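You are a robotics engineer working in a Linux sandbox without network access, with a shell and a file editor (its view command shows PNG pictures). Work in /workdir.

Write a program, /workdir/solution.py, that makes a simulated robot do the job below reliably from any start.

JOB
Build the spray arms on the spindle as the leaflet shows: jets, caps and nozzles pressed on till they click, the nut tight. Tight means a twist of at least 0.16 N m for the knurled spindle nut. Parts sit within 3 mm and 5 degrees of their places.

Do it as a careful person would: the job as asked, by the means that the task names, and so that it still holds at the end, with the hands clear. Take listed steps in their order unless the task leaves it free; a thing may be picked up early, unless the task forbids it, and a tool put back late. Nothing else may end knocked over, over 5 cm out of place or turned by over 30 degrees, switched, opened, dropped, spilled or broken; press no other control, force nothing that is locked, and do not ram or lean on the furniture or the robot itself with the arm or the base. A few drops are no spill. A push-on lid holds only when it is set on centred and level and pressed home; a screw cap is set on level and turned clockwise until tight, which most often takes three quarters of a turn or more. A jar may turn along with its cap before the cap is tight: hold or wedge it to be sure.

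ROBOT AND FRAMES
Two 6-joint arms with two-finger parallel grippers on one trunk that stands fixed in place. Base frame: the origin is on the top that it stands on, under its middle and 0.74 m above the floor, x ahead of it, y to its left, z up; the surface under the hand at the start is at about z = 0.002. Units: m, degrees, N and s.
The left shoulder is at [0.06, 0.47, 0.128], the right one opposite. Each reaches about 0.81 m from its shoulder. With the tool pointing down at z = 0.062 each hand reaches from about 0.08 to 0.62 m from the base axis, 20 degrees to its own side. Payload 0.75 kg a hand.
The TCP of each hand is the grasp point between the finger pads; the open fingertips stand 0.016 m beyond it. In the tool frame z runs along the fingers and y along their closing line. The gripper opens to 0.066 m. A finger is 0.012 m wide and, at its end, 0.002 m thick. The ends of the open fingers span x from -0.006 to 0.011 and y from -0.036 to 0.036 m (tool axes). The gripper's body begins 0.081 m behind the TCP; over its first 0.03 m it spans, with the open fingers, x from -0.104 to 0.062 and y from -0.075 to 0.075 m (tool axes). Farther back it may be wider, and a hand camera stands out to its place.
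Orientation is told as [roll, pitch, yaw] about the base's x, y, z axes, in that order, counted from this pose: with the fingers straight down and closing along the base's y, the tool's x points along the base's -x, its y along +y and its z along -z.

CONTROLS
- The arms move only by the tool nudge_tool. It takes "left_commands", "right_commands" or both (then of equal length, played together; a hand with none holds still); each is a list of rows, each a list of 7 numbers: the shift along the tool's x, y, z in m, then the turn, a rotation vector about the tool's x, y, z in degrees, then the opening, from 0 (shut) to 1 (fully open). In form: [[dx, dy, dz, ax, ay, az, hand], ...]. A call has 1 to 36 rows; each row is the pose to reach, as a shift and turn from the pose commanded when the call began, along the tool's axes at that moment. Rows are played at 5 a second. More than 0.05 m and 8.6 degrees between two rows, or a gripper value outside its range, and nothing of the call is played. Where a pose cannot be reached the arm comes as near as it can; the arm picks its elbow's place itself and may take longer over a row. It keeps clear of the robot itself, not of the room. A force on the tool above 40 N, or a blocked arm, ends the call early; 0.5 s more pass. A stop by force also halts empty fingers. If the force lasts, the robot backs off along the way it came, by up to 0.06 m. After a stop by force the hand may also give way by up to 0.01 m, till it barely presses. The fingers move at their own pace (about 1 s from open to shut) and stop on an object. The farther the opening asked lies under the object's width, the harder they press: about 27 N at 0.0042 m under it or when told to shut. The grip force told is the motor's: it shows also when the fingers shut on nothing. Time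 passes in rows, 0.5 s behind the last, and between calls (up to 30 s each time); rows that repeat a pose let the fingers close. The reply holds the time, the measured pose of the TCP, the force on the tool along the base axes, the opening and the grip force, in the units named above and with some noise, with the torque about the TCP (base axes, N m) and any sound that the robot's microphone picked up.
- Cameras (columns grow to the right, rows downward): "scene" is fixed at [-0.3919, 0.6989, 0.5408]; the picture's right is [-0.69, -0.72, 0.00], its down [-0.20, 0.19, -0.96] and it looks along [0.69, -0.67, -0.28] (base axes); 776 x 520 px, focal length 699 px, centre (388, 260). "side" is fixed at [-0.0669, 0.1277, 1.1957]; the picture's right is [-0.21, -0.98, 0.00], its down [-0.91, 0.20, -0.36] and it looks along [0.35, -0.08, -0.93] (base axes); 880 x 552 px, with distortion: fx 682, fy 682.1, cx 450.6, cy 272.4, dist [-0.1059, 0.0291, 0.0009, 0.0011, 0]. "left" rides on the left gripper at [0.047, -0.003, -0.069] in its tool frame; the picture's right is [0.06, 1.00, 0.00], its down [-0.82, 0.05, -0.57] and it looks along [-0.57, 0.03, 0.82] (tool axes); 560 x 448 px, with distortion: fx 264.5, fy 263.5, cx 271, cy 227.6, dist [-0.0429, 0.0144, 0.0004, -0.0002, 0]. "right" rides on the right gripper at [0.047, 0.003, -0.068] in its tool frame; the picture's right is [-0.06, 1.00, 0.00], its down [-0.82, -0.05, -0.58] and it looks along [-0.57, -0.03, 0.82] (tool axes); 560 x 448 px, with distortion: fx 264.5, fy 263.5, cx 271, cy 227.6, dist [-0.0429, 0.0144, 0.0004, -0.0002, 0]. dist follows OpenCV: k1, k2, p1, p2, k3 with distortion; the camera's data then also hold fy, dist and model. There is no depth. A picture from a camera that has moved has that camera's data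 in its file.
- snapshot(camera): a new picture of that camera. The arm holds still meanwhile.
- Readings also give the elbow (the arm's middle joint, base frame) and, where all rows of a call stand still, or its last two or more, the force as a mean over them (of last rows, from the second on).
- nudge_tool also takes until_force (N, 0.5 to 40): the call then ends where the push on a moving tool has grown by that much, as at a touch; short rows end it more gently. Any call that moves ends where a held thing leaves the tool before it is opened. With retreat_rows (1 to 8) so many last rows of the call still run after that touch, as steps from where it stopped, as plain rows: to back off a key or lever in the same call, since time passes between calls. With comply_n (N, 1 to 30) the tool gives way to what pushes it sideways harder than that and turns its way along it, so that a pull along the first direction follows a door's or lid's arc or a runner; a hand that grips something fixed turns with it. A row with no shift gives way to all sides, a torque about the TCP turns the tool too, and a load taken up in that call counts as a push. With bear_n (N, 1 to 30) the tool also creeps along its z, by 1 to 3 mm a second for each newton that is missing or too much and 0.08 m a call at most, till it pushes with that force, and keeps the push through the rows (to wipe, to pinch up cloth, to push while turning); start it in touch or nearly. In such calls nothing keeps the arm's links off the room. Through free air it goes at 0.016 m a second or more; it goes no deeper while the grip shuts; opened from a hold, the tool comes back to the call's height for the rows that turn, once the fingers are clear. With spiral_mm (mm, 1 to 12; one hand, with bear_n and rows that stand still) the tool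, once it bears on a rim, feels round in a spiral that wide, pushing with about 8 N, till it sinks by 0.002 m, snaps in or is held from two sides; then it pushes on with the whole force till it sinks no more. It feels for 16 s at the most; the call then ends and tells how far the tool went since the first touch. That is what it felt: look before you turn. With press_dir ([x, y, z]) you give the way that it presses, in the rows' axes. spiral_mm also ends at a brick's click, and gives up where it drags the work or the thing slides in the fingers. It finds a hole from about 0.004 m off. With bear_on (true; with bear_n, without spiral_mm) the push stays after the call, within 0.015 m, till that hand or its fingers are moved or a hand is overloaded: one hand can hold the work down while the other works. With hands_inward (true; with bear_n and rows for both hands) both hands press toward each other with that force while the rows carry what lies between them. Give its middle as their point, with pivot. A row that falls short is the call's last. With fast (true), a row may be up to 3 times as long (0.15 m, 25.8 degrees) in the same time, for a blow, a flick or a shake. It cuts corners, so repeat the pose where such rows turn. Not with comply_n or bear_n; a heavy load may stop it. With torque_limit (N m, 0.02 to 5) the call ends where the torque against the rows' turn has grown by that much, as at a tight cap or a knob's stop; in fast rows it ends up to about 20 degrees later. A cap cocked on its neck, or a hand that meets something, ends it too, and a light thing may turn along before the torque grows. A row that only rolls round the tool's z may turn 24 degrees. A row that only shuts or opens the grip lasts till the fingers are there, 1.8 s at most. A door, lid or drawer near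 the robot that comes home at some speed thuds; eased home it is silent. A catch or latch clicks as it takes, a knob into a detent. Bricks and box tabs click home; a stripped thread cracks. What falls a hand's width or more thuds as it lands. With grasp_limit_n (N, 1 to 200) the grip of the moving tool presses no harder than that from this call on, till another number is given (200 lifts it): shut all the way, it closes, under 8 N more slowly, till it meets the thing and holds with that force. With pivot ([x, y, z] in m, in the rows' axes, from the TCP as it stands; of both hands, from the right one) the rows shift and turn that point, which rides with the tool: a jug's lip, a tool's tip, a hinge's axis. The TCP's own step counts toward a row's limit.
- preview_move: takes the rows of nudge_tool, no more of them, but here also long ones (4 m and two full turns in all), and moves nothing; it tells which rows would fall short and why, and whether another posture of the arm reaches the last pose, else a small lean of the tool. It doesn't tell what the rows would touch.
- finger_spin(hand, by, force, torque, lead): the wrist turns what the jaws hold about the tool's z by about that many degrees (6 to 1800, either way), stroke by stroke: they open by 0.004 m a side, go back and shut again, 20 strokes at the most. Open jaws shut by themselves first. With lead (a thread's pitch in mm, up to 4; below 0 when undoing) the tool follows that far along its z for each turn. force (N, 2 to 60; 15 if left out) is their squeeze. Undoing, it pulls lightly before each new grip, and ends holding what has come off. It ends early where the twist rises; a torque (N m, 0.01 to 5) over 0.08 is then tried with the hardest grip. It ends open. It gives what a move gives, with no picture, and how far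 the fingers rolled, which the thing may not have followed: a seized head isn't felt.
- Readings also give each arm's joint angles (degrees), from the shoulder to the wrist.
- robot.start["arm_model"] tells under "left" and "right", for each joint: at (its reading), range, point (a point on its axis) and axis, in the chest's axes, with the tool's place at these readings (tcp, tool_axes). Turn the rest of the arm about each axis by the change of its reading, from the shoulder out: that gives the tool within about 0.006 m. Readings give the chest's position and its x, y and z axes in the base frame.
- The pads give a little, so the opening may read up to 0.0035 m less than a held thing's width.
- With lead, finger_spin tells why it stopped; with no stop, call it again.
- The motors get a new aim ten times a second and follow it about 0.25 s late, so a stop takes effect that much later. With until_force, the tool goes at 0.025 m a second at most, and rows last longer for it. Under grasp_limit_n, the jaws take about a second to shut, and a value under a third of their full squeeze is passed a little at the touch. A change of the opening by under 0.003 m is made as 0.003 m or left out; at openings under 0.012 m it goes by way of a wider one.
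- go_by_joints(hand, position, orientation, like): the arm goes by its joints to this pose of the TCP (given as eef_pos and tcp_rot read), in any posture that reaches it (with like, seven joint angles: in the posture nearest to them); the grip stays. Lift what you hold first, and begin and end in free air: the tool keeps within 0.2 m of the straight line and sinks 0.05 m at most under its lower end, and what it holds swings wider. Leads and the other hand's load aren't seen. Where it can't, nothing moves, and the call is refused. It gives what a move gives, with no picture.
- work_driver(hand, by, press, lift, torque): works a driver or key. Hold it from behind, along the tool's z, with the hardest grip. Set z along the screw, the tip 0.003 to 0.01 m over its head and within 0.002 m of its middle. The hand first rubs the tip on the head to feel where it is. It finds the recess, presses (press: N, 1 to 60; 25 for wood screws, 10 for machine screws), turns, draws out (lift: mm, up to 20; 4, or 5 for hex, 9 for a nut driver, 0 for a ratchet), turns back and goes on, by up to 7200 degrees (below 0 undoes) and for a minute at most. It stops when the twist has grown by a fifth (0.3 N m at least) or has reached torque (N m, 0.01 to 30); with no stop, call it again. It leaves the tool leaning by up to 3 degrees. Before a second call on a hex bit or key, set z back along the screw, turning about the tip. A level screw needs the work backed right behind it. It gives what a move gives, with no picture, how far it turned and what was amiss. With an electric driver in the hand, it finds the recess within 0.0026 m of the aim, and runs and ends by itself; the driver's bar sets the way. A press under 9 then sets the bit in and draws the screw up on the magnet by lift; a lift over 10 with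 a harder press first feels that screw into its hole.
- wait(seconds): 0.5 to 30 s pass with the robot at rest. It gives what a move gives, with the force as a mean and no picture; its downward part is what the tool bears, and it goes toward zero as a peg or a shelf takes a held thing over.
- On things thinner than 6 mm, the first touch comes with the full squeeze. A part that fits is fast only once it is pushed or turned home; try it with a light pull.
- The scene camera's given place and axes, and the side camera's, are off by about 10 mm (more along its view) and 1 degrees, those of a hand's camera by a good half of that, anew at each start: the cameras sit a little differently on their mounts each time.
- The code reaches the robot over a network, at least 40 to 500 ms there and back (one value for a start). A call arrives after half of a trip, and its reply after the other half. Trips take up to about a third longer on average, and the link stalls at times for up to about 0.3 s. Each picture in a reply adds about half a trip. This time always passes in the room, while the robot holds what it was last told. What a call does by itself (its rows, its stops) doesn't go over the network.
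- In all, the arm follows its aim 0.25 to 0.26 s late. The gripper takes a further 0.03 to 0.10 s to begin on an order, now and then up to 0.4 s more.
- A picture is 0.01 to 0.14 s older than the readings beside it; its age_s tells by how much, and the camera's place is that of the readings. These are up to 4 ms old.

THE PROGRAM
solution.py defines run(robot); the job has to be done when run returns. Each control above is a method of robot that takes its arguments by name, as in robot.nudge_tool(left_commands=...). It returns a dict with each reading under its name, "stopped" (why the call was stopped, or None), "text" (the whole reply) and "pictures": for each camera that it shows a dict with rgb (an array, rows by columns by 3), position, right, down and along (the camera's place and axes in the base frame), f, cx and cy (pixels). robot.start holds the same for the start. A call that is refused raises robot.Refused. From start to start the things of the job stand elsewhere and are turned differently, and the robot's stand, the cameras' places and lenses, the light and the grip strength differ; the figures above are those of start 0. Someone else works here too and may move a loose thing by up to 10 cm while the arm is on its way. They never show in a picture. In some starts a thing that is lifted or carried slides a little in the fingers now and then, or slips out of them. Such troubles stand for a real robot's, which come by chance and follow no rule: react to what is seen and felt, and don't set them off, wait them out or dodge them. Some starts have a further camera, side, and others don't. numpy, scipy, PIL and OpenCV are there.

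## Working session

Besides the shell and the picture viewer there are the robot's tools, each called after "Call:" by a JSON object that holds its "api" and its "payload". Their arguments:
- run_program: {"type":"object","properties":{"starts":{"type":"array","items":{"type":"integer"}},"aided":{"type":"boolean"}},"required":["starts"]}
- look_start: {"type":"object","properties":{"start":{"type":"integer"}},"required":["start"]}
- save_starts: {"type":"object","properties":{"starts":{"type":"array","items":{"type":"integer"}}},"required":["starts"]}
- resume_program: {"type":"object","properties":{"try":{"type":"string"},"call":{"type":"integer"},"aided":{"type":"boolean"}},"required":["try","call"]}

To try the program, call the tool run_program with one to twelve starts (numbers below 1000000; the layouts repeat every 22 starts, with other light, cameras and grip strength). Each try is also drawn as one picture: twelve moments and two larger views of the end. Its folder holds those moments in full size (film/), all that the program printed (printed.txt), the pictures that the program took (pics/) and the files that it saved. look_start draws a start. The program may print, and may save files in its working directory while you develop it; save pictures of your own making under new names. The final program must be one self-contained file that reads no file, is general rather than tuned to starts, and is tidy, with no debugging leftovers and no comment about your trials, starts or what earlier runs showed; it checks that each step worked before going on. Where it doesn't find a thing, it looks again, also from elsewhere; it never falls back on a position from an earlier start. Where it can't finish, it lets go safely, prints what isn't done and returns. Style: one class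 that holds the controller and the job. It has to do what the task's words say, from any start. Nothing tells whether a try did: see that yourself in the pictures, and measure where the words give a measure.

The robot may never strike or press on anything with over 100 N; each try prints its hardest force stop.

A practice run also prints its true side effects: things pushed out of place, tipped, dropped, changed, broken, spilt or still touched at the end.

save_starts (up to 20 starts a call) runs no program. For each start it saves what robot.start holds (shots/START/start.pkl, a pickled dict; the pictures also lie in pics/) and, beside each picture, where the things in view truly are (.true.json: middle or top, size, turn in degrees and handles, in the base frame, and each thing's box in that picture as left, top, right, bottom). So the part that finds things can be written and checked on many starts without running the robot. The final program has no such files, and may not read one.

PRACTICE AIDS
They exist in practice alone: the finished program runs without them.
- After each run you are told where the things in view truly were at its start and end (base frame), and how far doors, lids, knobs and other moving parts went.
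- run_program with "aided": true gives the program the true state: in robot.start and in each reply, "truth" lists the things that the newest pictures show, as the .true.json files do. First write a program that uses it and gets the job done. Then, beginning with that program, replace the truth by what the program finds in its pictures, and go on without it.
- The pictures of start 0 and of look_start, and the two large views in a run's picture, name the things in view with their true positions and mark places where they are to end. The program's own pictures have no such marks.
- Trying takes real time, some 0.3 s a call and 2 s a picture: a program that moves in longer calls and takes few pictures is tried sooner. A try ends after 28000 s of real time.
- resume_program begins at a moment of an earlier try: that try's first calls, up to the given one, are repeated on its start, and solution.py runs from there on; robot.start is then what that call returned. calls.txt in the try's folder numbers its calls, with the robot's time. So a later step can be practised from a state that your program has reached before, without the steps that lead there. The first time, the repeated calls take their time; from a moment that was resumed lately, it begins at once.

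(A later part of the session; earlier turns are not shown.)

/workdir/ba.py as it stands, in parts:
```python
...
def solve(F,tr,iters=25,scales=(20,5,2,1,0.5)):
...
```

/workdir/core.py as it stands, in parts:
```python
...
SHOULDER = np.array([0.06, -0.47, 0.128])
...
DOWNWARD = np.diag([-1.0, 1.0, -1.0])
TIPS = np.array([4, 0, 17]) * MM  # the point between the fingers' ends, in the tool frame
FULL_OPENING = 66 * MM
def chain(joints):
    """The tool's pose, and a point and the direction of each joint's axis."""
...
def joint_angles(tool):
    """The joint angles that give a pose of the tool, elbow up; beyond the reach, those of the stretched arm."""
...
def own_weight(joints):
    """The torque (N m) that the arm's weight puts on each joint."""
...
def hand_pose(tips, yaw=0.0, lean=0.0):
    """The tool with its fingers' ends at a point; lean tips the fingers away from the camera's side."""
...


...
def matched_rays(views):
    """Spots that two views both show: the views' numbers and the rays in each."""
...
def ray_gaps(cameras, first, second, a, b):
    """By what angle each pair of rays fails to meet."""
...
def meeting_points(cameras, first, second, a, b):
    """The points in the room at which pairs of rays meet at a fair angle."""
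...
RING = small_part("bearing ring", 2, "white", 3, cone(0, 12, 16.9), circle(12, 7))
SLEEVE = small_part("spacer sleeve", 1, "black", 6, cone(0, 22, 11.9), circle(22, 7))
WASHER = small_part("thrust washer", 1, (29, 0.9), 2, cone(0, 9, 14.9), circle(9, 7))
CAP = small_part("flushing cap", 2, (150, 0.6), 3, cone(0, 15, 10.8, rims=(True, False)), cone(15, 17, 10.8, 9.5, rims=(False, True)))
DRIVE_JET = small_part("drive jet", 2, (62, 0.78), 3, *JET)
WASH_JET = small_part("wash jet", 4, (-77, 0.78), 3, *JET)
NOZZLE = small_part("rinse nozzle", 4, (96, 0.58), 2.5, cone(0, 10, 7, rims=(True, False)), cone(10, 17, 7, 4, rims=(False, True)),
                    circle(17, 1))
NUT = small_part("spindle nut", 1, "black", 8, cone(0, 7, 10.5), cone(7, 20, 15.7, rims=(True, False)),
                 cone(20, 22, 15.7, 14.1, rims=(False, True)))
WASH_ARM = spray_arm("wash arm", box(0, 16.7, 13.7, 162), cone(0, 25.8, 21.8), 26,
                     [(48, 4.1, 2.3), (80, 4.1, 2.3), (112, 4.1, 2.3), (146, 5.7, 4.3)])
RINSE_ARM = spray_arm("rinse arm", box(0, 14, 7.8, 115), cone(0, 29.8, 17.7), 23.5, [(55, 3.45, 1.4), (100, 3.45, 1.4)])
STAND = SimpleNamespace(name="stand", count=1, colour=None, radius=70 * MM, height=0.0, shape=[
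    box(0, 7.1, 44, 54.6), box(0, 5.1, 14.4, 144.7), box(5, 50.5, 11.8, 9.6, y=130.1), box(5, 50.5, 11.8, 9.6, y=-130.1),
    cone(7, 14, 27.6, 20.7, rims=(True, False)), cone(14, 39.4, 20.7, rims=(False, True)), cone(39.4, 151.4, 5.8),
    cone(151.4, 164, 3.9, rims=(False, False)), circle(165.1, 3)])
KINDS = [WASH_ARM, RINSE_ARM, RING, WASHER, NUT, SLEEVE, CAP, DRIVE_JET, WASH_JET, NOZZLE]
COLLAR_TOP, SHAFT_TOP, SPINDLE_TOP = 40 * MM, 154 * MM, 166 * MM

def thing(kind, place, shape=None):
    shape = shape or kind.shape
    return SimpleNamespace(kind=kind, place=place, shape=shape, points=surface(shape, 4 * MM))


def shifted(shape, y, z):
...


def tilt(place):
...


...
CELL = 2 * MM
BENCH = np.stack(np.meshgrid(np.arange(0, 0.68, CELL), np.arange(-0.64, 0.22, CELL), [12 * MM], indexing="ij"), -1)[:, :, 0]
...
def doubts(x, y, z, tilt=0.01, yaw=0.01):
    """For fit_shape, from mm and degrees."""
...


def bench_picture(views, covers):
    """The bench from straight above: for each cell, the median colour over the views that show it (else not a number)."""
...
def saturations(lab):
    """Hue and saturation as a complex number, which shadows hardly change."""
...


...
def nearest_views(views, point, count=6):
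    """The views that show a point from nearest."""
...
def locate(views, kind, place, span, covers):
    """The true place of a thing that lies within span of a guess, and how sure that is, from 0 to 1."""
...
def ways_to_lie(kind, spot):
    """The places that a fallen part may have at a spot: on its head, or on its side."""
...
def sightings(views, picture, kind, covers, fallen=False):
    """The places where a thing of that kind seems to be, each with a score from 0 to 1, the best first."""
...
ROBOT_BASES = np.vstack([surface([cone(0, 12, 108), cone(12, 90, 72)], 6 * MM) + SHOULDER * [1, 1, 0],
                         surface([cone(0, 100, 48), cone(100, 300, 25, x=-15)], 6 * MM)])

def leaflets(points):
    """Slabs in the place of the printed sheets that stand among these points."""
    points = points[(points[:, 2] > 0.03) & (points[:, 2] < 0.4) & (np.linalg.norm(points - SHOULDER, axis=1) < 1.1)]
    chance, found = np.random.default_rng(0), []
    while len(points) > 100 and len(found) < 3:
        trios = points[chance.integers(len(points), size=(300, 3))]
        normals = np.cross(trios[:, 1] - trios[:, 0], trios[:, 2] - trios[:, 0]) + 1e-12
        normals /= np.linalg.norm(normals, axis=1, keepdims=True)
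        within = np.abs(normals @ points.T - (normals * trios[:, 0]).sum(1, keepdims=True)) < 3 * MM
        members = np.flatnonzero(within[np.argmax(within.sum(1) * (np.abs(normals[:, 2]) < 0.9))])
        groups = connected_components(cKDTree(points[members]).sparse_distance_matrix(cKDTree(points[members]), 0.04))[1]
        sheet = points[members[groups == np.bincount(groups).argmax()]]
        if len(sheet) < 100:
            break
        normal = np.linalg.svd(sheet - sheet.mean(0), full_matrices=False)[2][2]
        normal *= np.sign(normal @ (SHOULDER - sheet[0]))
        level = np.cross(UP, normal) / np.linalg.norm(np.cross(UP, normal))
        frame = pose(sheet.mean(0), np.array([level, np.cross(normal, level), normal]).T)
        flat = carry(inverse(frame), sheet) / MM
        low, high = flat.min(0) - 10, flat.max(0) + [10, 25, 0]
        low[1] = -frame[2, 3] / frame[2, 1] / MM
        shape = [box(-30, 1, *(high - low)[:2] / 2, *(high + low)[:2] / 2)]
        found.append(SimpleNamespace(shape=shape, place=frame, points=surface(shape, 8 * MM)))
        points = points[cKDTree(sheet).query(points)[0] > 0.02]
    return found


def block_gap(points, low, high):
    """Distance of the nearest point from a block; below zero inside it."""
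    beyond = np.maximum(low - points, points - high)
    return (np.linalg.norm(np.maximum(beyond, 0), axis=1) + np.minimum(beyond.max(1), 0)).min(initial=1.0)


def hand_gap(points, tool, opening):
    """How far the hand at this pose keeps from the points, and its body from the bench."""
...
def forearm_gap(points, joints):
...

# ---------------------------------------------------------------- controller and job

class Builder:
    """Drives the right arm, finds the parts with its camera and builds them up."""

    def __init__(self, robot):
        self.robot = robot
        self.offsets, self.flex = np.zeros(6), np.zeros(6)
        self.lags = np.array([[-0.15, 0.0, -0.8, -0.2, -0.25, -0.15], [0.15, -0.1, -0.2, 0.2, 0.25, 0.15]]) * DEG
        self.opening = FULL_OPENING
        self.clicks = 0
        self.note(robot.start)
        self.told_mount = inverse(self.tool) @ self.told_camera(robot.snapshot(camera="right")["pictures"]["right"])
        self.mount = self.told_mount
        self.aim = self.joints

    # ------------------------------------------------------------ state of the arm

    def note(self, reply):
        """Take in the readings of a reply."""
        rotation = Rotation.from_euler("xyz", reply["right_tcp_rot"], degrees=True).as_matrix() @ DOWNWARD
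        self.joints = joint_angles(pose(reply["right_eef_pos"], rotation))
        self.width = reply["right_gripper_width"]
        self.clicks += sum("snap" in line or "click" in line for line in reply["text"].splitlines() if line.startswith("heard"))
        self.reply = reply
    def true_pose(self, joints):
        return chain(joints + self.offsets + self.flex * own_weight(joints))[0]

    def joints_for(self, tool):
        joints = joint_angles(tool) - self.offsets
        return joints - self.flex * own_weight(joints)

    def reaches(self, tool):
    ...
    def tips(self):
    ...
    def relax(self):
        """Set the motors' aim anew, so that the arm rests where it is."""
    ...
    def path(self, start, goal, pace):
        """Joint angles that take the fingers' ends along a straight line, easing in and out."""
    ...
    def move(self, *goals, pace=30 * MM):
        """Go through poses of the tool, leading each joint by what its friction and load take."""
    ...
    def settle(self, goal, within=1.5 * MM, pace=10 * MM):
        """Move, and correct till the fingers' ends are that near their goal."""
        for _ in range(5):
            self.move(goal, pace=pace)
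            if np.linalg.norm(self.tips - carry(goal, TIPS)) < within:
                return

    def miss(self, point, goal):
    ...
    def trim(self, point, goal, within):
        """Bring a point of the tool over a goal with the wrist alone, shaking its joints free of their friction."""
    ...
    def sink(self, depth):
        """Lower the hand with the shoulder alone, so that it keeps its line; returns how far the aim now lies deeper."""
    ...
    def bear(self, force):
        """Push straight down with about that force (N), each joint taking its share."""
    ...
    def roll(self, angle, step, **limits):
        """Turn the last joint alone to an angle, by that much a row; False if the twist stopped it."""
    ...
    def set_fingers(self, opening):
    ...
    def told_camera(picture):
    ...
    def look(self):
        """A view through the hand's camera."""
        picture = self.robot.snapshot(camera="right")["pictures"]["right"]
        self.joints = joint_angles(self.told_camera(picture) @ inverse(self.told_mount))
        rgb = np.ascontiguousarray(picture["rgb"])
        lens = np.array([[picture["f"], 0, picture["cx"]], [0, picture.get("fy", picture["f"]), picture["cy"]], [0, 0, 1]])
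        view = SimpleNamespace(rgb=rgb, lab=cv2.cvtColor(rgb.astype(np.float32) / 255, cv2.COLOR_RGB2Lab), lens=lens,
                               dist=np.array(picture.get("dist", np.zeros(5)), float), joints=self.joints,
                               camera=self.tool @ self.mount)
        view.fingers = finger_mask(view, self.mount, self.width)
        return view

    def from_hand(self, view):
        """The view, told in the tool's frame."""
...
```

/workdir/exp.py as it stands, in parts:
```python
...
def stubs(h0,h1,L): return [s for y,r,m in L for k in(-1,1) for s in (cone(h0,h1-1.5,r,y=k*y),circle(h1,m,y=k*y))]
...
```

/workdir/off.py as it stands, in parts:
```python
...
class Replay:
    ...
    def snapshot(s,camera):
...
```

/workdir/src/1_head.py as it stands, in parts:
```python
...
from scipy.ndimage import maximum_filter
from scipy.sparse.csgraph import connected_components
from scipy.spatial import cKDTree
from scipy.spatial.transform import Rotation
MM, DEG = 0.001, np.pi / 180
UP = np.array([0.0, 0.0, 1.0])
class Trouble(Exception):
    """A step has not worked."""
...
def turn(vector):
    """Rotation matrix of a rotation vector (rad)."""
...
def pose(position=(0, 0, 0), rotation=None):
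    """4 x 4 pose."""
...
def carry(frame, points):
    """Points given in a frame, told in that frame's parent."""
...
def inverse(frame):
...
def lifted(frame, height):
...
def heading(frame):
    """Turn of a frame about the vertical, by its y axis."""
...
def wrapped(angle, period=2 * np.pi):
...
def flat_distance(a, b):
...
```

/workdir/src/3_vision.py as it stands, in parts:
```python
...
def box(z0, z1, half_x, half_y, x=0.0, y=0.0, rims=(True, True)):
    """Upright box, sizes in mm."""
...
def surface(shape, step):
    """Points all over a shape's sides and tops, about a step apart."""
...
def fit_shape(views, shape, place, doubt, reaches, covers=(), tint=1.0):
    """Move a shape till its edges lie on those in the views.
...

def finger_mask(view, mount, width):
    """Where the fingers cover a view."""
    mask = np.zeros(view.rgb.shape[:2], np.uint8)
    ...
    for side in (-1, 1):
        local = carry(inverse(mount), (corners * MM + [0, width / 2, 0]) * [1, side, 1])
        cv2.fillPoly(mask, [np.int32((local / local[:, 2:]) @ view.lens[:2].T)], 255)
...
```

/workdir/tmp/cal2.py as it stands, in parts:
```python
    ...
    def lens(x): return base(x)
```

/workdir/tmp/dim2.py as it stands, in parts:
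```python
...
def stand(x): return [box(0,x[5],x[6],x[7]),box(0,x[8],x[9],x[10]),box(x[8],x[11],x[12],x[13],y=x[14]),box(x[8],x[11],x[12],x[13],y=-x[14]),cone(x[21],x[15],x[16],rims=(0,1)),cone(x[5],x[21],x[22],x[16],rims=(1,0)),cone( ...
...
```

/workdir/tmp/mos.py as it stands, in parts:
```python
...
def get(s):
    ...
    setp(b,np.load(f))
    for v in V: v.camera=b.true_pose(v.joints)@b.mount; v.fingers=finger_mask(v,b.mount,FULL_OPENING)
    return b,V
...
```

View /workdir/tmp/a.png

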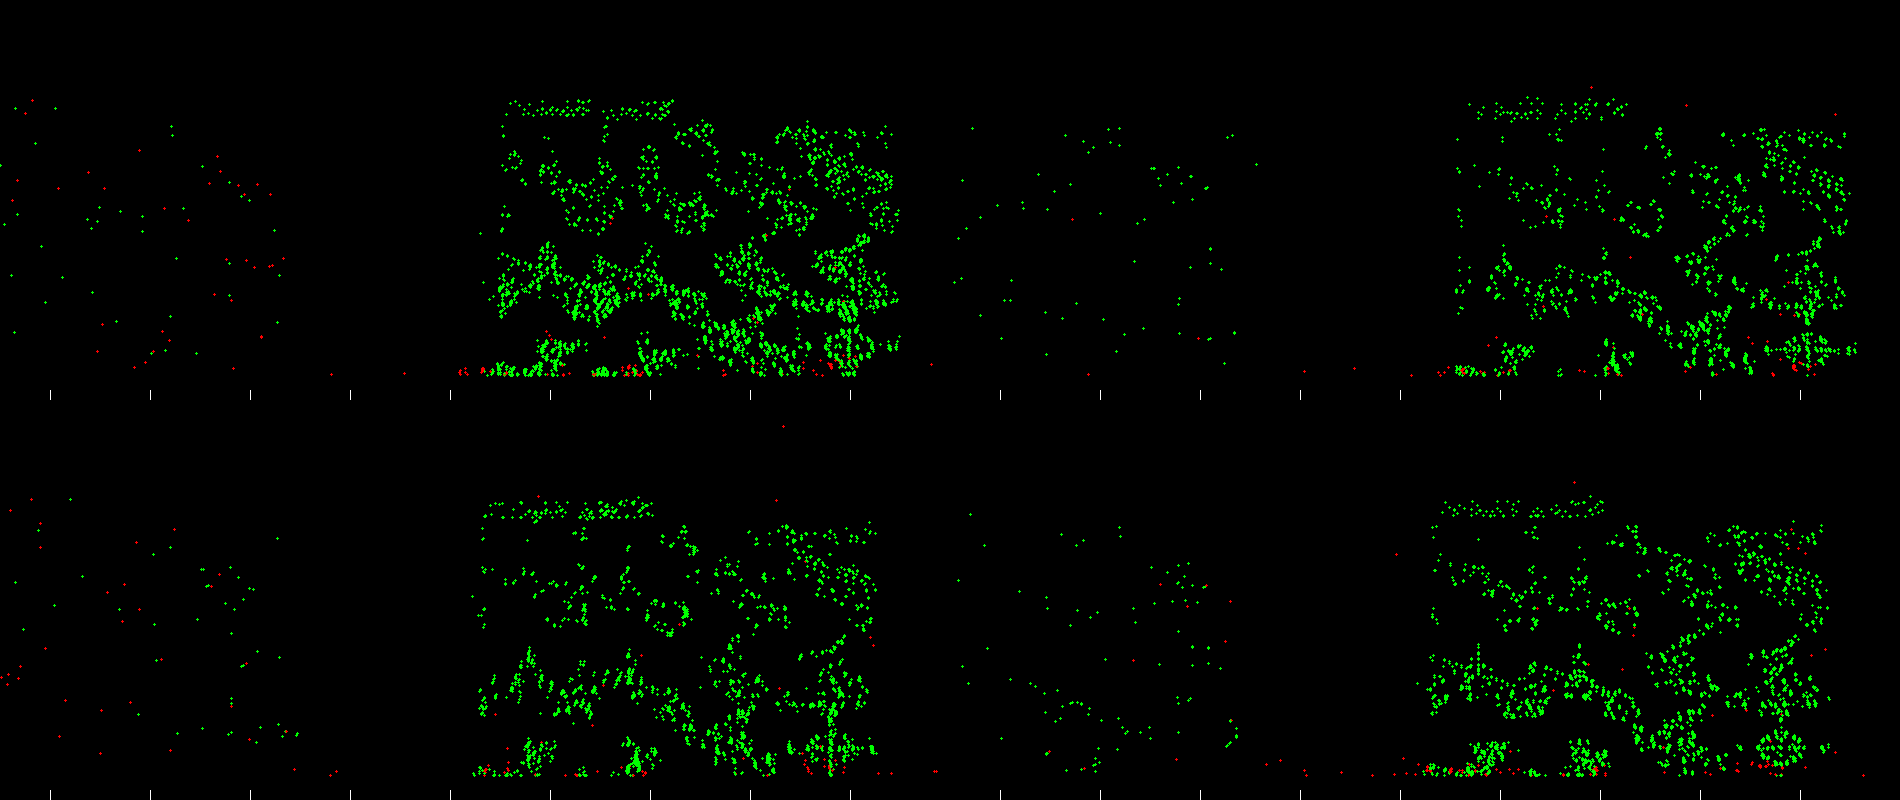

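```bash
cd /workdir; python3 - <<'E'
s=open('/workdir/src/6_plan.py').read()
a=s.index('def leaflets('); b=s.index('def block_gap')
s=s[:a]+'''def leaflet(points):
    """A slab in the place of the printed sheet that stands among these points; a list of one, or of none."""
    points = points[(points[:, 2] > 0.04) & (points[:, 2] < 0.4) & (np.linalg.norm(points - SHOULDER, axis=1) < 1.1)]
    if len(points) < 200:
        return []
    trios = points[np.random.default_rng(0).integers(len(points), size=(200, 3))]
    normals = np.cross(trios[:, 1] - trios[:, 0], trios[:, 2] - trios[:, 0]) + 1e-12
    normals /= np.linalg.norm(normals, axis=1, keepdims=True)
    within = np.abs(normals @ points.T - (normals * trios[:, 0]).sum(1, keepdims=True)) < 2 * MM
    sheet = points[within[np.argmax(within.sum(1) * (np.abs(normals[:, 2]) < 0.9))]]
    sheet = sheet[cKDTree(sheet).query(sheet, 15)[0][:, -1] < 20 * MM]
    if len(sheet) < 100:
        return []
    normal = np.linalg.svd(sheet - sheet.mean(0), full_matrices=False)[2][2]
    normal *= np.sign(normal @ (SHOULDER - sheet[0]))
    level = np.cross(UP, normal) / np.linalg.norm(np.cross(UP, normal))
    frame = pose(sheet.mean(0), np.array([level, np.cross(normal, level), normal]).T)
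    low, high = np.percentile(carry(inverse(frame), sheet)[:, :2] / MM, [0.2, 99.8], axis=0) + [[-16, 0], [16, 25]]
    low[1] = -frame[2, 3] / frame[2, 1] / MM
    return [thing(None, frame, [box(-25, 1, *(high - low) / 2, *(high + low) / 2)], 7 * MM)]


def clutter(picture, known):
    """Points over the brightly coloured patches of the bench that belong to none of the known points."""
    coloured = cv2.erode(np.uint8(np.nan_to_num(np.abs(saturations(picture))) > 0.45), np.ones((2, 2)))[::2, ::2] > 0
    cells = BENCH[::2, ::2][coloured]
    cells = cells[cKDTree(known[:, :2]).query(cells[:, :2])[0] > 14 * MM]
    return np.vstack([cells, cells + 18 * MM * UP])


def plain_cells(picture, middle):
    """The cells of the bench that lie well within the even surface round a point."""
    colours = np.nan_to_num(picture)
    usual = np.median(colours[np.linalg.norm(BENCH - middle, axis=2) < 0.13], axis=0)
    plain = np.linalg.norm((colours - usual) * [0.4, 1, 1], axis=2) < 8
    return BENCH[cv2.distanceTransform(np.uint8(plain), cv2.DIST_L2, 3) * CELL > 22 * MM][::5] * [1, 1, 0]


'''+s[b:]
open('/workdir/src/6_plan.py','w').write(s)
s=open('/workdir/src/5_find.py').read()
s=s.replace('''def thing(kind, place, shape=None):
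    shape = shape or kind.shape
    return SimpleNamespace(kind=kind, place=place, shape=shape, points=surface(shape, 4 * MM))''','''def thing(kind, place, shape=None, step=4 * MM):
    shape = shape or kind.shape
    return SimpleNamespace(kind=kind, place=place, shape=shape, points=surface(shape, step))


def cloud(things):
    return np.vstack([carry(item.place, item.points) for item in things])''')
open('/workdir/src/5_find.py','w').write(s)
s=open('/workdir/src/1_head.py').read()
s=s.replace('from scipy.sparse.csgraph import connected_components\n','')
open('/workdir/src/1_head.py','w').write(s)

s=open('/workdir/src/8_control.py').read()
a=s.index('    def __init__'); b=s.index('    # ------------------------------------------------------------ state')
s=s[:a]+'''    def __init__(self, robot):
        self.robot = robot
        self.base, self.offsets, self.flex = np.eye(4), np.zeros(6), np.zeros(6)
        self.lags = np.array([[-0.14, -0.12, -0.94, -0.24, -0.26, -0.2], [0.1, -0.14, -0.08, 0.22, 0.25, 0.18]]) * DEG
        self.opening = FULL_OPENING
        self.clicks = 0
        self.note(robot.start)
        self.told_mount = inverse(self.tool) @ self.told_camera(robot.snapshot(camera="right")["pictures"]["right"])
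        self.mount = self.told_mount
        self.aim = self.joints
        self.stand, self.held = None, None  # the place of what is held is told in the tool's frame
        self.loose, self.stack, self.fixed = [], [], []
        self.clutter, self.free_spots = ROBOT_BASES, np.zeros((0, 3))

'''+s[b:]
s=s.replace('''        return chain(joints + self.offsets + self.flex * own_weight(joints))[0]''','''        return self.base @ chain(joints + self.offsets + self.flex * own_weight(joints))[0]''')
s=s.replace('''        joints = joint_angles(tool) - self.offsets
''','''        joints = joint_angles(inverse(self.base) @ tool) - self.offsets
''')
s=s.replace('''        for _ in range(5):
            self.move(goal, pace=pace)
            if np.linalg.norm(self.tips - carry(goal, TIPS)) < within:
                return
''','''        for attempt in range(5):
            self.move(goal, pace=pace)
            gap = np.linalg.norm(self.tips - carry(goal, TIPS))
            if gap < within:
                return
            if attempt == 2:
                self.relax()
        if gap > within + 2.5 * MM:
            raise Trouble("the hand does not get to its place")
''')
s=s.replace('''        """A view through the hand's camera."""
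''','''        """A view through the hand's camera, once the arm has come to rest."""
        time.sleep(0.25)
''')
s=s.replace('''joints=self.joints,
                               camera=self.tool @ self.mount)
        view.fingers = finger_mask(view, self.mount, self.width)
        return view
''','''joints=self.joints, width=self.width)
        return self.placed(view)

    def placed(self, view):
        """Give a view its camera's place as it is known by now."""
        view.camera, view.fingers = self.true_pose(view.joints) @ self.mount, finger_mask(view, self.mount)
        return view
''')
open('/workdir/src/8_control.py','w').write(s)
s=open('/workdir/src/3_vision.py').read()
s=s.replace('def finger_mask(view, mount, width):','def finger_mask(view, mount):').replace('[0, width / 2, 0]','[0, view.width / 2, 0]')
open('/workdir/src/3_vision.py','w').write(s)
E
sed -i 's/finger_mask(v,b.mount,FULL_OPENING)/finger_mask(v,b.mount)/' tmp/mos.py
cat > src/7_survey.py <<'E'


# ---------------------------------------------------------------- controller and job

# Where the hand looks over the bench from: x, y, z of its fingers' ends (m), yaw and lean (degrees).
SURVEY = [(0.22, -0.47, 0.24, 0, -10), (0.32, -0.50, 0.22, 0, 0), (0.36, -0.47, 0.15, 15, 30), (0.42, -0.48, 0.22, 10, 10),
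          (0.38, -0.42, 0.22, 80, 0), (0.32, -0.45, 0.25, 45, 15), (0.44, -0.36, 0.22, 0, 10), (0.30, -0.36, 0.30, -20, 15),
          (0.18, -0.33, 0.22, 0, -10), (0.10, -0.29, 0.23, 30, -5), (0.12, -0.20, 0.22, 0, -10), (0.24, -0.22, 0.23, 0, 0),
          (0.33, -0.22, 0.23, 0, 0), (0.30, -0.25, 0.33, 0, 25), (0.43, -0.22, 0.23, 10, 12), (0.36, -0.14, 0.23, -75, 0),
          (0.33, -0.10, 0.24, -45, 15), (0.41, -0.08, 0.21, 15, 20), (0.41, -0.06, 0.16, -10, 25), (0.38, -0.02, 0.20, 50, 22),
          (0.30, 0.02, 0.20, 55, 20), (0.31, -0.06, 0.21, 0, 5), (0.22, -0.06, 0.21, 0, 0), (0.15, -0.10, 0.21, 0, -5),
          (0.20, -0.16, 0.23, 100, 0), (0.25, -0.30, 0.23, 150, 0)]

# What the leaflet puts on the stubs, by their distance from the hub (mm).
FITTINGS = {WASH_ARM.name: {146: CAP, 112: DRIVE_JET, 80: WASH_JET, 48: WASH_JET}, RINSE_ARM.name: {100: NOZZLE, 55: NOZZLE}}
ARM_YAWS = {WASH_ARM.name: 0.0, RINSE_ARM.name: 90 * DEG}
SURE = 0.5  # the score from which a thing counts as seen
PADS = TIPS - 4 * MM * UP  # the middle of the grip, in the tool frame
E
python3 - <<'E'
s=open('/workdir/src/8_control.py').read()
s=s.replace('''

# ---------------------------------------------------------------- controller and job

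class''','''

class''')
open('/workdir/src/8_control.py','w').write(s)
E
cat > src/9_job.py <<'E'

    def tour(self, stops, turned=0.0):
        """Views from stops of the survey, with the hand turned by some more degrees."""
        views, self.opening = [], FULL_OPENING
        for x, y, z, yaw, lean in stops:
            goal = hand_pose(np.array([x, y, z]), (yaw + turned) * DEG, lean * DEG)
            if self.stand is None:
                self.move(goal)
            else:
                self.travel(self.pulled_in(goal))
            views.append(self.look())
        return views

    def calibrate(self, views):
        """Find the joints' offsets and the camera's seat with which the views agree; returns the points that they share."""
        matches = matched_rays(views)
        if not matches:
            return np.zeros((0, 3))
        doubt = np.r_[np.array([2, 2, 3, 3, 3, 0.1, 0.1, 0.7, 0.7, 0.7]) * DEG, [8 * MM] * 3]

        def cameras(state):
            state = state * doubt
            self.offsets, self.flex = np.r_[0, state[:5]], np.r_[0, state[5:7], 0, 0, 0]
            self.mount = pose(self.told_mount[:3, 3] + state[10:], turn(state[7:10]) @ self.told_mount[:3, :3])
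            return np.array([self.true_pose(view.joints) @ self.mount for view in views])

        state, pixel = np.zeros(len(doubt)), 1 / views[0].lens[0, 0]
        for scale in np.geomspace(30, 0.4, 16):
            gaps = ray_gaps(cameras(state), *matches) / pixel
            slopes = np.array([ray_gaps(cameras(state + 1e-4 * unit), *matches) / pixel - gaps for unit in np.eye(len(state))]).T / 1e-4
            step = 0 * state
            for _ in range(3):
                pull = 1 / (1 + ((gaps + slopes @ step) / scale) ** 2) ** 2 / max(scale, 1) ** 2
                step = -np.linalg.solve(slopes.T @ (slopes * pull[:, None]) + np.eye(len(state)), slopes.T @ (pull * gaps) + state)
            state += step
        return meeting_points(cameras(state), *matches)

    def get_bearings(self):
        """Calibrate, find the stand and level the frame by it, then find all else."""
        views = []
        for turned in (0, 20, -20):
            views += self.tour(SURVEY, turned)
            points = self.calibrate(views)
            views = [self.placed(view) for view in views]
            found = sightings(views, bench_picture(views, []), STAND, [])
            if len(points) > 1000 and found and found[0][0] > SURE:
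                break
        else:
            raise Trouble("the stand was not found")
        place = found[0][1]
        place = fit_shape(nearest_views(views, carry(place, 0.05 * UP), 16), STAND.shape, place, doubts(2, 2, 2, 1, 1), (3, 2, 1.5))[0]
        self.stand = thing(STAND, pose(place[:3, 3] * [1, 1, 0], turn(wrapped(heading(place), np.pi) * UP)))
        self.base = self.stand.place @ inverse(place @ pose(rotation=turn((heading(self.stand.place) - heading(place)) * UP)))
        views = [self.placed(view) for view in views]
        self.fixed = [self.stand] + leaflet(carry(self.base, points))
        picture = self.take_stock(views, KINDS)
        self.clutter = np.vstack([ROBOT_BASES, clutter(picture, cloud(self.fixed + self.loose))])
        self.free_spots = plain_cells(picture, self.stand.place[:3, 3])

    def missing(self, kind):
        """How many parts of a kind are not accounted for."""
        kinds = [item.kind for item in self.loose + self.stack] + [used for item in self.stack for used in vars(item).get("fitted", {}).values()]
        return kind.count - sum(other is kind for other in kinds)

    def take_stock(self, views, kinds, fallen=False):
        """Add the missing parts that the views show to the loose things; returns the picture of the bench."""
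        covers = self.fixed + self.stack
        picture = bench_picture(views, covers)
        for kind in kinds:
            for score, place in sightings(views, picture, kind, covers, fallen) if self.missing(kind) else ():
                middle = carry(place, kind.height / 2 * UP)
                alone = all(flat_distance(middle, carry(other.place, other.kind.height / 2 * UP)) > 0.7 * (kind.radius + other.kind.radius)
                            for other in self.loose)
                if score > SURE and alone and self.missing(kind):
                    self.loose.append(thing(kind, place))
                    debug("found", kind.name, score, place)
        return picture

    def search(self, kind, near):
        """Look for a missing part, first round a point, then all over the bench and from other sides."""
        around = sorted(SURVEY, key=lambda stop: flat_distance(stop, near))[:7]
        for stops, turned in (([stop for stop in SURVEY if stop in around], 0), (SURVEY, 0), (SURVEY, -35)):
            self.take_stock(self.tour(stops, turned), [kind], fallen=True)
            if not self.missing(kind):
                return

    # ------------------------------------------------------------ planning moves

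    def obstacles(self, *without):
        return np.vstack([self.clutter, cloud([item for item in self.fixed + self.stack + self.loose
                                               if not any(item is other for other in without)])])

    def room(self, points, tool, opening):
        """How far arm, hand and load keep from the points at this pose."""
        gap = min(hand_gap(points, tool, opening), forearm_gap(points, self.joints_for(tool)))
        if self.held:
            gap = min(gap, block_gap(carry(inverse(tool @ self.held.place), points), self.held.points.min(0), self.held.points.max(0)))
        return gap

    def pulled_in(self, tool):
        """The pose, shifted toward the shoulder as far as it takes to reach it."""
        inward = (SHOULDER - tool[:3, 3]) * [1, 1, 0]
        poses = (pose(share * inward) @ tool for share in np.arange(0, 0.4, 0.01))
        return next((near for near in poses if self.reaches(near)), tool)

    def travel(self, goal):
        """Go up, across and down to a pose, no higher than it takes to keep clear."""
        points, opening = self.obstacles(), self.width if self.held else max(self.opening, self.width)
        heights = self.tips[2], carry(goal, TIPS)[2]
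        routes = []
        for level in [max(heights)] + [level for level in np.arange(0.07, 0.28, 0.025) if level > max(heights)]:
            ends = [self.pulled_in(lifted(end, level - height)) for end, height in zip((self.tool, goal), heights)]
            way = [ends[0]] + [self.true_pose(joints) for joints in self.path(*ends, 15 * MM)]
            gap = min(self.room(points, tool, opening) for tool in way)
            routes.append((gap - 0.02 * level, ends))
            if gap > 14 * MM:
                break
        gap, ends = max(routes, key=lambda route: route[0])
        if gap < -3 * MM:
            raise Trouble("there is no free way for the hand")
        stops = [self.tool] + ends + [goal]
        self.move(*[stop for before, stop in zip(stops, stops[1:]) if np.abs(stop - before).max() > 1e-4] or [goal])

    def best_pose(self, choices, opening, *without):
        """Of (cost, pose of the tool) pairs, the pose that is cheapest once tight room on the way down counts too."""
        points, best = self.obstacles(*without), (np.inf, None)
        for cost, tool in sorted(choices, key=lambda choice: choice[0]):
            if cost >= best[0]:
                break
            way = [lifted(tool, height * MM) for height in (0, 15, 30, 45)]
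            if self.reaches(way[0]) and self.reaches(way[-1]):
                near = points[np.linalg.norm(points - tool[:3, 3], axis=1) < 0.5]
                gap = min(min(hand_gap(near, step, opening) for step in way), forearm_gap(near, self.joints_for(tool)))
                cost += max(0, 7 - gap / MM) ** 2
                if gap > -1 * MM and cost < best[0]:
                    best = cost, tool
        return best

    def grip_pose(self, part, yaw, lean):
        """The tool's pose for taking a part; the nut is held on the wrist's own axis."""
        rotation = hand_pose(UP, yaw, lean)[:3, :3]
        kind, middle = part.kind, carry(part.place, part.kind.height / 2 * UP)
        if tilt(part.place) < 45 * DEG:
            middle = carry(part.place, (kind.grip + 4 * MM + 2 * MM * abs(np.sin(lean))) * UP)
        return pose(middle - rotation @ (PADS * [kind is not NUT, 1, 1]), rotation)

    def plan_grip(self, part):
        """Yaw, lean and opening for taking a part."""
        kind, axis = part.kind, part.place[:3, 2]
        if kind.stubs:
            ways = [(heading(part.place) + side, lean) for side in (-np.pi, 0, np.pi) for lean in np.arange(0, 36, 5) * DEG]
        elif tilt(part.place) < 45 * DEG:
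            ways = [(yaw, lean) for yaw in np.arange(-170, 181, 10) * DEG for lean in np.array([0, 12, 20, 28, 35, 40, 45, -12, -22]) * DEG]
        else:
            yaws = np.arange(-170, 181, 10) * DEG if tilt(part.place) > 135 * DEG else [np.arctan2(-axis[1], -axis[0])]
            ways = [(yaw, lean * DEG) for yaw in yaws for lean in (45, 38, 30)]
            ways += [(wrapped(yaw + np.pi), -lean * DEG) for yaw in yaws for lean in (35, 28)] + [(yaw, 0.0) for yaw in yaws]
        upright = tilt(part.place) < 45 * DEG
        choices = [(abs(yaw) / (30 * DEG) + (8 * (lean != 0) + abs(lean) / (3 * DEG) if upright else 45 - abs(lean) / DEG),
                    self.grip_pose(part, yaw, lean)) for yaw, lean in ways]
        plans = []
        for cost, spare in ((0, 16 * MM), (5, 9 * MM)):
            opening = 2 * kind.radius + spare
            total, tool = self.best_pose(choices, opening, part)
            if tool is not None:
                plans.append((cost + total, *next(way for way, choice in zip(ways, choices) if choice[1] is tool), opening))
        if not plans:
            raise Trouble(f"the {kind.name} is out of reach")
        return min(plans)[1:]

    # ------------------------------------------------------------ taking and setting down

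    def pick(self, part):
        """Take a loose part, looking at it all the way down; if it has gone, look for it."""
        kind = part.kind
        yaw, lean, self.opening = self.plan_grip(part)
        debug("pick", kind.name, part.place, yaw / DEG, lean / DEG, self.opening / MM)
        self.travel(lifted(self.grip_pose(part, yaw, lean), 45 * MM))
        views, covers = [], self.fixed + self.stack
        for height, within in ((22 * MM, 2.5 * MM), (0.0, 1.2 * MM), (None, None)):
            views.append(self.look())
            place, score = locate(views[-1:], kind, part.place, 10 * MM if len(views) == 1 else 4 * MM, covers)
            debug("  seen", score, place)
            if score < 0.4 or (len(views) > 1 and flat_distance(place[:3, 3], part.place[:3, 3]) > 3 * MM):
                self.loose = [item for item in self.loose if item is not part]
                self.lost_at = part.place[:3, 3]
                raise Trouble(f"the {kind.name} is no longer where it was")
            yaw += wrapped(heading(place) - heading(part.place)) if kind.stubs else 0.0
            part.place = fit_shape(views, kind.shape, place, doubts(1, 1, 1, tilt=3, yaw=1), (2, 1.5), covers)[0]
            if height is not None:
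                self.settle(lifted(self.grip_pose(part, yaw, lean), height), within)
        debug("  at grip", (self.tips - carry(self.grip_pose(part, yaw, lean), TIPS)) / MM)
        self.set_fingers(0)
        self.loose = [item for item in self.loose if item is not part]
        self.lost_at = part.place[:3, 3]
        if abs(self.width - 2 * kind.radius) > 4 * MM:
            raise Trouble(f"the fingers missed the {kind.name}")
        part.place = inverse(self.tool) @ part.place
        self.held = part
        self.move(lifted(self.tool, 35 * MM), pace=15 * MM)
        self.check_grip(self.look())

    def check_grip(self, view):
        """See how the held part sits between the fingers."""
        held, view = self.held, self.from_hand(view)
        kind, guess = held.kind, held.place.copy()
        if not kind.stubs:
            axis = guess[:3, 2] * [1, 0, 1] / np.hypot(guess[0, 2], guess[2, 2])
            middle = carry(guess, kind.height / 2 * UP) * [1, 0, 1]
            guess = pose(middle - axis * kind.height / 2, np.array([np.cross([0, 1, 0], axis), [0, 1, 0], axis]).T)
        elif guess[1, 1] < 0:
            guess = guess @ pose(rotation=turn(np.pi * UP))
        fits = []
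        for angle, slide in [(0, 0)] + [(angle, slide) for angle in (0, -12, 12, -25, 25, -40, 40) for slide in (0, 3, -3, 6)]:
            start = pose(PADS + slide * MM * UP, turn([0, angle * DEG, 0])) @ pose(-PADS) @ guess
            doubt = np.r_[1.5 * MM, 1 * MM, 1.5 * MM, 0.7 * DEG, 5 * DEG, (2 if kind.stubs else 0.01) * DEG]
            fits.append(fit_shape([view], kind.shape, start, doubt, (5, 3, 2, 1.5)))
            if fits[0][1] > 0.62:
                break
        held.place, share = max(fits, key=lambda fit: fit[1])
        debug("  held", share, len(fits), held.place[:3, 3] / MM, held.place[:3, 2] / DEG, self.width / MM)
        if share < 0.35:
            held.place = guess
            raise Trouble(f"the {kind.name} does not sit right in the fingers")

    def let_go(self, spare=10 * MM):
        self.set_fingers(min(self.width + spare, FULL_OPENING))
        part, self.held = self.held, None
        part.place = self.tool @ part.place
        return part

    def set_down(self):
        """Stand the held part on a free spot of the mat, as upright as the hand can."""
        held, points = self.held, self.obstacles()
        spots = self.free_spots[cKDTree(points[:, :2]).query(self.free_spots[:, :2])[0] > held.kind.radius + 25 * MM]
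        spots = sorted(spots, key=lambda spot: flat_distance(spot, self.tips) + 3 * abs(flat_distance(spot, SHOULDER) - 0.36))
        slant = np.arctan2(-held.place[0, 2], -held.place[2, 2])
        lean = np.clip(slant if abs(slant) < 100 * DEG else slant - np.sign(slant) * np.pi / 2, -32 * DEG, 42 * DEG)
        for spot in spots[::12]:
            choices = []
            for yaw in np.arange(-90, 151, 30) * DEG:
                tool = hand_pose(spot, yaw, lean)
                part = carry(tool @ held.place, held.points)
                lowest = min(part[:, 2].min(), carry(tool, TIPS + [[-5 * MM, 0, 0], [5 * MM, 0, 0]])[:, 2].min())
                choices.append((abs(yaw), pose([*(spot - part.mean(0))[:2], 0.5 * MM - lowest]) @ tool))
            cost, tool = self.best_pose(choices, self.width + 12 * MM)
            if cost < 3:
                break
        else:
            raise Trouble(f"there is no free spot for the {held.kind.name}")
        self.travel(lifted(tool, 25 * MM))
        self.settle(lifted(tool, 6 * MM))
        self.move(tool, pace=3 * MM)
        part = self.let_go(12 * MM)
        self.move(lifted(self.tool, 40 * MM), pace=15 * MM)
        middle = carry(part.place, part.kind.height / 2 * UP) * [1, 1, 0]
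        ways = [pose(middle)] + (ways_to_lie(part.kind, middle) if tilt(part.place) > 15 * DEG else [])
        view = self.look()
        part.place = max((locate([view], part.kind, way, 12 * MM, []) for way in ways), key=lambda result: result[1])[0]
        self.loose.append(part)
        return part

    def fetch(self, kind):
        """Get a part of that kind into the hand, sitting straight in the fingers."""
        if self.missing(kind):
            self.search(kind, self.lost_at)
        parts = [item for item in self.loose if item.kind is kind]
        if not parts:
            raise Trouble(f"no {kind.name} is to be seen")
        self.pick(min(parts, key=lambda part: flat_distance(part.place[:3, 3], self.stand.place[:3, 3])))
        for _ in range(3):
            if self.sits_straight():
                return
            self.pick(self.set_down())
        raise Trouble(f"the {kind.name} will not sit straight in the fingers")

    def sits_straight(self):
        held = self.held
        if held.kind.stubs:
            return True
        foot = held.place[:3, 3]
        return tilt(pose(rotation=DOWNWARD) @ held.place) < 4 * DEG and abs(foot[2] - TIPS[2] - held.kind.grip) < 3.5 * MM

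    # ------------------------------------------------------------ building

    def holding_at(self, place):
        """The tool's pose that gives the held part this place."""
        return place @ inverse(self.held.place)

    def on_spindle(self, height, yaw=0.0):
        return self.stand.place @ pose(height * UP, turn(yaw * UP))

    def thread(self, kind):
        """Slide a part down the spindle onto the stack."""
        seat = COLLAR_TOP + sum(round(item.kind.height, 3) for item in self.stack)
        self.fetch(kind)
        yaws = [ARM_YAWS.get(kind.name, 0.0) + side for side in (0, -np.pi)]
        yaw = next((yaw for yaw in yaws if self.reaches(self.holding_at(self.on_spindle(SPINDLE_TOP + 30 * MM, yaw)))), 0.0)
        self.travel(self.holding_at(self.on_spindle(SPINDLE_TOP + 18 * MM, yaw)))
        self.check_grip(self.look())
        self.settle(self.holding_at(self.on_spindle(SPINDLE_TOP + 4 * MM, yaw)), 0.9 * MM)
        tips_over_foot = self.tips[2] - (self.tool @ self.held.place)[2, 3]
        lowest = max(seat + 3 * MM, SPINDLE_TOP - 90 * MM - tips_over_foot)
        for height in [height for height in (SPINDLE_TOP - 8 * MM, SHAFT_TOP - 9 * MM) if height > lowest] + [lowest]:
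            self.move(self.holding_at(self.on_spindle(height, yaw)), pace=8 * MM)
            debug("  down", ((self.tool @ self.held.place)[:3, 3] - self.on_spindle(height)[:3, 3]) / MM, self.reply["right_ft_force"])
            if (self.tool @ self.held.place)[2, 3] > height + 5 * MM:
                raise Trouble(f"the {kind.name} catches on the spindle")
        part = self.let_go(13 * MM)
        part.place, part.fitted = self.on_spindle(seat, yaw), {}
        self.move(lifted(self.tool, SPINDLE_TOP + 20 * MM - self.tips[2]), pace=20 * MM)
        place, share = fit_shape([self.look()], kind.shape, part.place, doubts(0.7, 0.7, 2, yaw=3 if kind.stubs else 0.01), (5, 3, 2, 1.5),
                                 self.fixed + self.stack)
        debug("  on spindle", share, (place[:3, 3] - part.place[:3, 3]) / MM, heading(place) / DEG)
        part.place = self.on_spindle(seat, heading(place) - heading(self.stand.place))
        self.stack.append(part)

    def track(self, arm, views, covers=()):
        """Update a mounted arm's place from views; returns the score."""
        covers = [self.stand, *covers] + [item for item in self.stack if item is not arm]
        centred = pose([*self.stand.place[:2, 3], arm.place[2, 3]], turn(heading(arm.place) * UP))
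        fits = []
        for angle in sorted(np.arange(-90, 90, 3), key=abs):
            start = centred @ pose(rotation=turn(angle * DEG * UP))
            fits.append(fit_shape(views, arm.shape, start, doubts(1, 1, 0.7, tilt=0.4, yaw=2), (6, 4, 2, 1.5), covers))
            if fits[-1][1] > SURE:
                break
        place, share = max(fits, key=lambda fit: fit[1])
        if share > 0.3:
            arm.place = pose(centred[:3, 3], turn(heading(place) * UP))
        return place, share

    def find_stub(self, arm, y, views):
        """The middle of a stub's top."""
        covers = [thing(self.held.kind, self.tool @ self.held.place)] if len(views) == 1 else []
        place, share = self.track(arm, views, covers)
        if share < 0.3:
            raise Trouble(f"the {arm.kind.name} is not to be seen on the spindle")
        place, mouth_share = fit_shape(views, arm.kind.stubs[y][1:], place, doubts(1, 1, 0.05), (2.5, 1.5, 1.5), covers)
        debug("  stub", share, mouth_share, carry(place, [0, y, arm.kind.stub_top]) / MM, heading(place) / DEG)
        return carry(place, [0, y, arm.kind.stub_top])

    def lower_onto(self, target, depth):
        """Lower the held part's foot onto a point till it is that much deeper or meets resistance; returns how deep it got."""
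        foot = self.held.place[:3, 3]
        for _ in range(14):
            if carry(self.tool, foot)[2] > target[2] + 1.5 * MM:
                self.trim(foot, target, 0.3 * MM)
            lag = self.sink(2.5 * MM)
            debug("  sink", (carry(self.tool, foot) - target) / MM, lag / MM, self.reply["right_ft_force"][2])
            if lag > 4 * MM or carry(self.tool, foot)[2] < target[2] - depth:
                break
        return target[2] - carry(self.tool, foot)[2]

    def press(self, arm, y):
        """Press the leaflet's part onto a stub of an arm till it clicks."""
        kind = FITTINGS[arm.kind.name][round(abs(y) / MM)]
        self.fetch(kind)
        stub = carry(arm.place, [0, y, arm.kind.stub_top])
        self.travel(self.holding_at(pose(stub + 25 * MM * UP)))
        for nudge in (0, 0, 0.7, -0.7):
            views = []
            for height in (12 * MM, 5 * MM, None):
                views.append(self.look())
                self.check_grip(views[-1])
                if not self.sits_straight():
                    raise Trouble(f"the {kind.name} has shifted in the fingers")
                stub = self.find_stub(arm, y, views[-1:])
                if height:
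                    self.settle(self.holding_at(pose(stub + height * UP)))
            if self.lower_onto(stub + [nudge * MM, 0, 0], 6 * MM) > 3 * MM:
                break
            self.move(lifted(self.tool, 20 * MM), pace=8 * MM)
        else:
            raise Trouble(f"the {kind.name} does not go onto its stub")
        clicks = self.clicks
        for force in range(6, 33, 4):
            self.bear(force)
            debug("  bear", force, (carry(self.tool, self.held.place[:3, 3]) - stub) / MM, self.reply["right_ft_force"][2], self.clicks - clicks)
            if self.clicks > clicks or self.reply["stopped"]:
                break
        self.bear(-2)
        self.let_go(7 * MM)
        arm.fitted[y] = kind
        seat = arm.kind.bar.z1 + 1.2 * MM
        arm.shape = [solid for solid in arm.shape if not any(solid is piece for piece in arm.kind.stubs[y])] + shifted(kind.shape, y, seat)
        arm.points = surface(arm.shape, 4 * MM)
        self.move(lifted(self.tool, 35 * MM), pace=12 * MM)
        debug("  after", self.track(arm, [self.look()])[1], heading(arm.place) / DEG)
        if self.clicks == clicks:
            print("no click")

    def align(self, arm):
        """Turn an arm to the leaflet's direction, with the open fingers astride it."""
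        kind = arm.kind
        for _ in range(4):
            self.opening = FULL_OPENING
            self.travel(hand_pose(carry(self.stand.place, [-0.02, 0, SPINDLE_TOP + 50 * MM])))
            share = self.track(arm, [self.look()])[1]
            error = wrapped(heading(arm.place) - heading(self.stand.place) - ARM_YAWS[kind.name], np.pi)
            debug("align", kind.name, share, error / DEG)
            if share < 0.3:
                raise Trouble(f"the {kind.name} is not to be seen on the spindle")
            if abs(error) < 1.8 * DEG:
                return
            width = 2 * kind.bar.a

            def astride(side, quarter, turned):
                place = arm.place @ pose(rotation=turn(-turned * UP))
                return hand_pose(carry(place, [0, side * 0.68 * kind.bar.b, 0.4 * kind.bar.z1]), heading(place) + quarter)

            ways = [(side, quarter) for side in (-1, 1) for quarter in (-np.pi / 2, np.pi / 2) if self.reaches(astride(side, quarter, error))]
            choices = [(0, astride(*way, 0)) for way in ways]
            tool = self.best_pose(choices, width + 14 * MM, arm)[1]
            if tool is None:
                break
            way = next(way for way, choice in zip(ways, choices) if choice[1] is tool)
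            self.opening = width + 14 * MM
            self.travel(lifted(tool, 40 * MM))
            self.settle(tool)
            self.set_fingers(width + 1.5 * MM)
            self.move(*[astride(*way, turned) for turned in np.linspace(0, error, int(abs(error) / (8 * DEG)) + 2)[1:]], pace=4 * MM)
            self.settle(astride(*way, error), 1 * MM, 3 * MM)
            self.set_fingers(width + 14 * MM)
            arm.place = arm.place @ pose(rotation=turn(-error * UP))
            self.move(lifted(self.tool, 40 * MM), pace=12 * MM)
        raise Trouble(f"the {kind.name} is not in line")

    def set_nut(self):
        """Set the nut level on the thread."""
        self.fetch(NUT)
        self.travel(self.holding_at(self.on_spindle(SPINDLE_TOP + 18 * MM)))
        self.check_grip(self.look())
        if not self.sits_straight():
            raise Trouble("the nut has shifted in the fingers")
        self.settle(self.holding_at(self.on_spindle(SPINDLE_TOP + 5 * MM)))
        if self.lower_onto(self.on_spindle(SPINDLE_TOP)[:3, 3], 8 * MM) < 2.5 * MM:
            raise Trouble("the nut does not go onto the thread")
        self.roll(165 * DEG, 15 * DEG, torque_limit=0.22)
        self.relax()
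        nut = self.let_go(12 * MM)
        self.stack.append(nut)

    def tighten_nut(self):
        """Turn the nut, stroke by stroke, till it stands on the shaft's shoulder and takes the twist."""
        nut = self.stack[-1]
        for _ in range(16):
            self.opening = 2 * NUT.radius + 12 * MM
            self.roll(-150 * DEG, 22 * DEG)
            start = pose([*self.stand.place[:2, 3], nut.place[2, 3]])
            nut.place, share = fit_shape([self.look()], NUT.shape, start, doubts(1, 1, 2), (6, 4, 2, 1.5))
            debug("  nut", share, nut.place)
            if share < 0.35:
                raise Trouble("the nut is not to be seen on the spindle")
            self.settle(self.grip_pose(nut, heading(self.tool), 0.0), 1.2 * MM)
            self.set_fingers(0)
            tight = self.stroke(nut.place[2, 3] < SHAFT_TOP + 2.5 * MM)
            self.relax()
            self.set_fingers(2 * NUT.radius + 12 * MM)
            if tight and nut.place[2, 3] < SHAFT_TOP + 3 * MM:
                return
        raise Trouble("the nut does not get tight")

    def stroke(self, slowly):
        """One stroke of the wrist; True if the nut took a firm twist."""
        if self.roll(150 * DEG, (8 if slowly else 20) * DEG, torque_limit=0.18):
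            debug("  stroke", self.reply["right_torque"][2])
            if self.reply["right_torque"][2] < 0.2:
                return False
        self.relax()
        firm = 0
        while self.aim[5] < 168 * DEG and firm < 2:
            self.roll(self.aim[5] + 3 * DEG, 5 * DEG)
            firm = firm + 1 if self.reply["right_torque"][2] > 0.36 else 0
            debug("  twist", self.joints[5] / DEG, (self.aim[5] - self.joints[5]) / DEG, self.reply["right_torque"][2])
        return firm == 2

    # ------------------------------------------------------------ the job

    def back_off(self):
        """After a trouble: get the hand up and empty."""
        self.relax()
        if self.held and self.width < 2 * self.held.kind.radius - 5 * MM:
            self.lost_at, self.held = self.tips, None
        if not self.held:
            self.set_fingers(min(self.width + 10 * MM, FULL_OPENING))
        by_spindle = flat_distance(self.tips, self.stand.place[:3, 3]) < 30 * MM
        self.move(self.pulled_in(lifted(self.tool, max(40 * MM, by_spindle * (SPINDLE_TOP + 45 * MM - self.tips[2])))), pace=12 * MM)
        if self.held:
            self.set_down()

    def attempt(self, step, *arguments):
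        """Do a step, and after a trouble try again."""
        for left in range(5, -1, -1):
            try:
                return step(*arguments)
            except Trouble as trouble:
                print(f"{trouble}")
                if not left:
                    raise
                self.back_off()

    def mount_arm(self, kind):
        self.attempt(self.thread, kind)
        arm = self.stack[-1]
        for y in sorted(kind.stubs, key=lambda y: (-abs(y), y)):
            self.attempt(self.press, arm, y)
        self.attempt(self.align, arm)
        return arm

    def build(self):
        self.relax()
        self.get_bearings()
        self.lost_at = self.stand.place[:3, 3]
        self.attempt(self.thread, RING)
        wash_arm = self.mount_arm(WASH_ARM)
        self.attempt(self.thread, SLEEVE)
        self.attempt(self.thread, RING)
        rinse_arm = self.mount_arm(RINSE_ARM)
        self.attempt(self.thread, WASHER)
        self.attempt(self.set_nut)
        self.attempt(self.tighten_nut)
        self.move(lifted(self.tool, 45 * MM), pace=15 * MM)
        self.attempt(self.align, wash_arm)
        self.attempt(self.align, rinse_arm)
        self.travel(hand_pose(np.array([0.28, -0.44, 0.26])))


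def run(robot):
    Builder(robot).build()
E
cat > build.sh <<'E'
cd /workdir; cat src/[1-9]_*.py > core.py
cat >> core.py <<'F'


def debug(*a):
    import sys
    def f(x):
        if isinstance(x, np.ndarray) and x.shape == (4, 4): return '(%.1f %.1f %.1f yaw %.1f tilt %.1f)' % (*(x[:3, 3] / MM), heading(x) / DEG, tilt(x) / DEG)
        if isinstance(x, (np.ndarray, list)): return '[' + ' '.join('%.2f' % v for v in x) + ']'
        return '%.2f' % x if isinstance(x, (float, np.floating)) else str(x)
    LOG.write(' '.join([str(getattr(ROBOT, 'n', ''))] + [f(x) for x in a]) + '\n'); LOG.flush()
import sys
LOG, ROBOT = sys.stdout, None
F
E
sh build.sh; python3 -c "import core"
```

```text
(no output)
```

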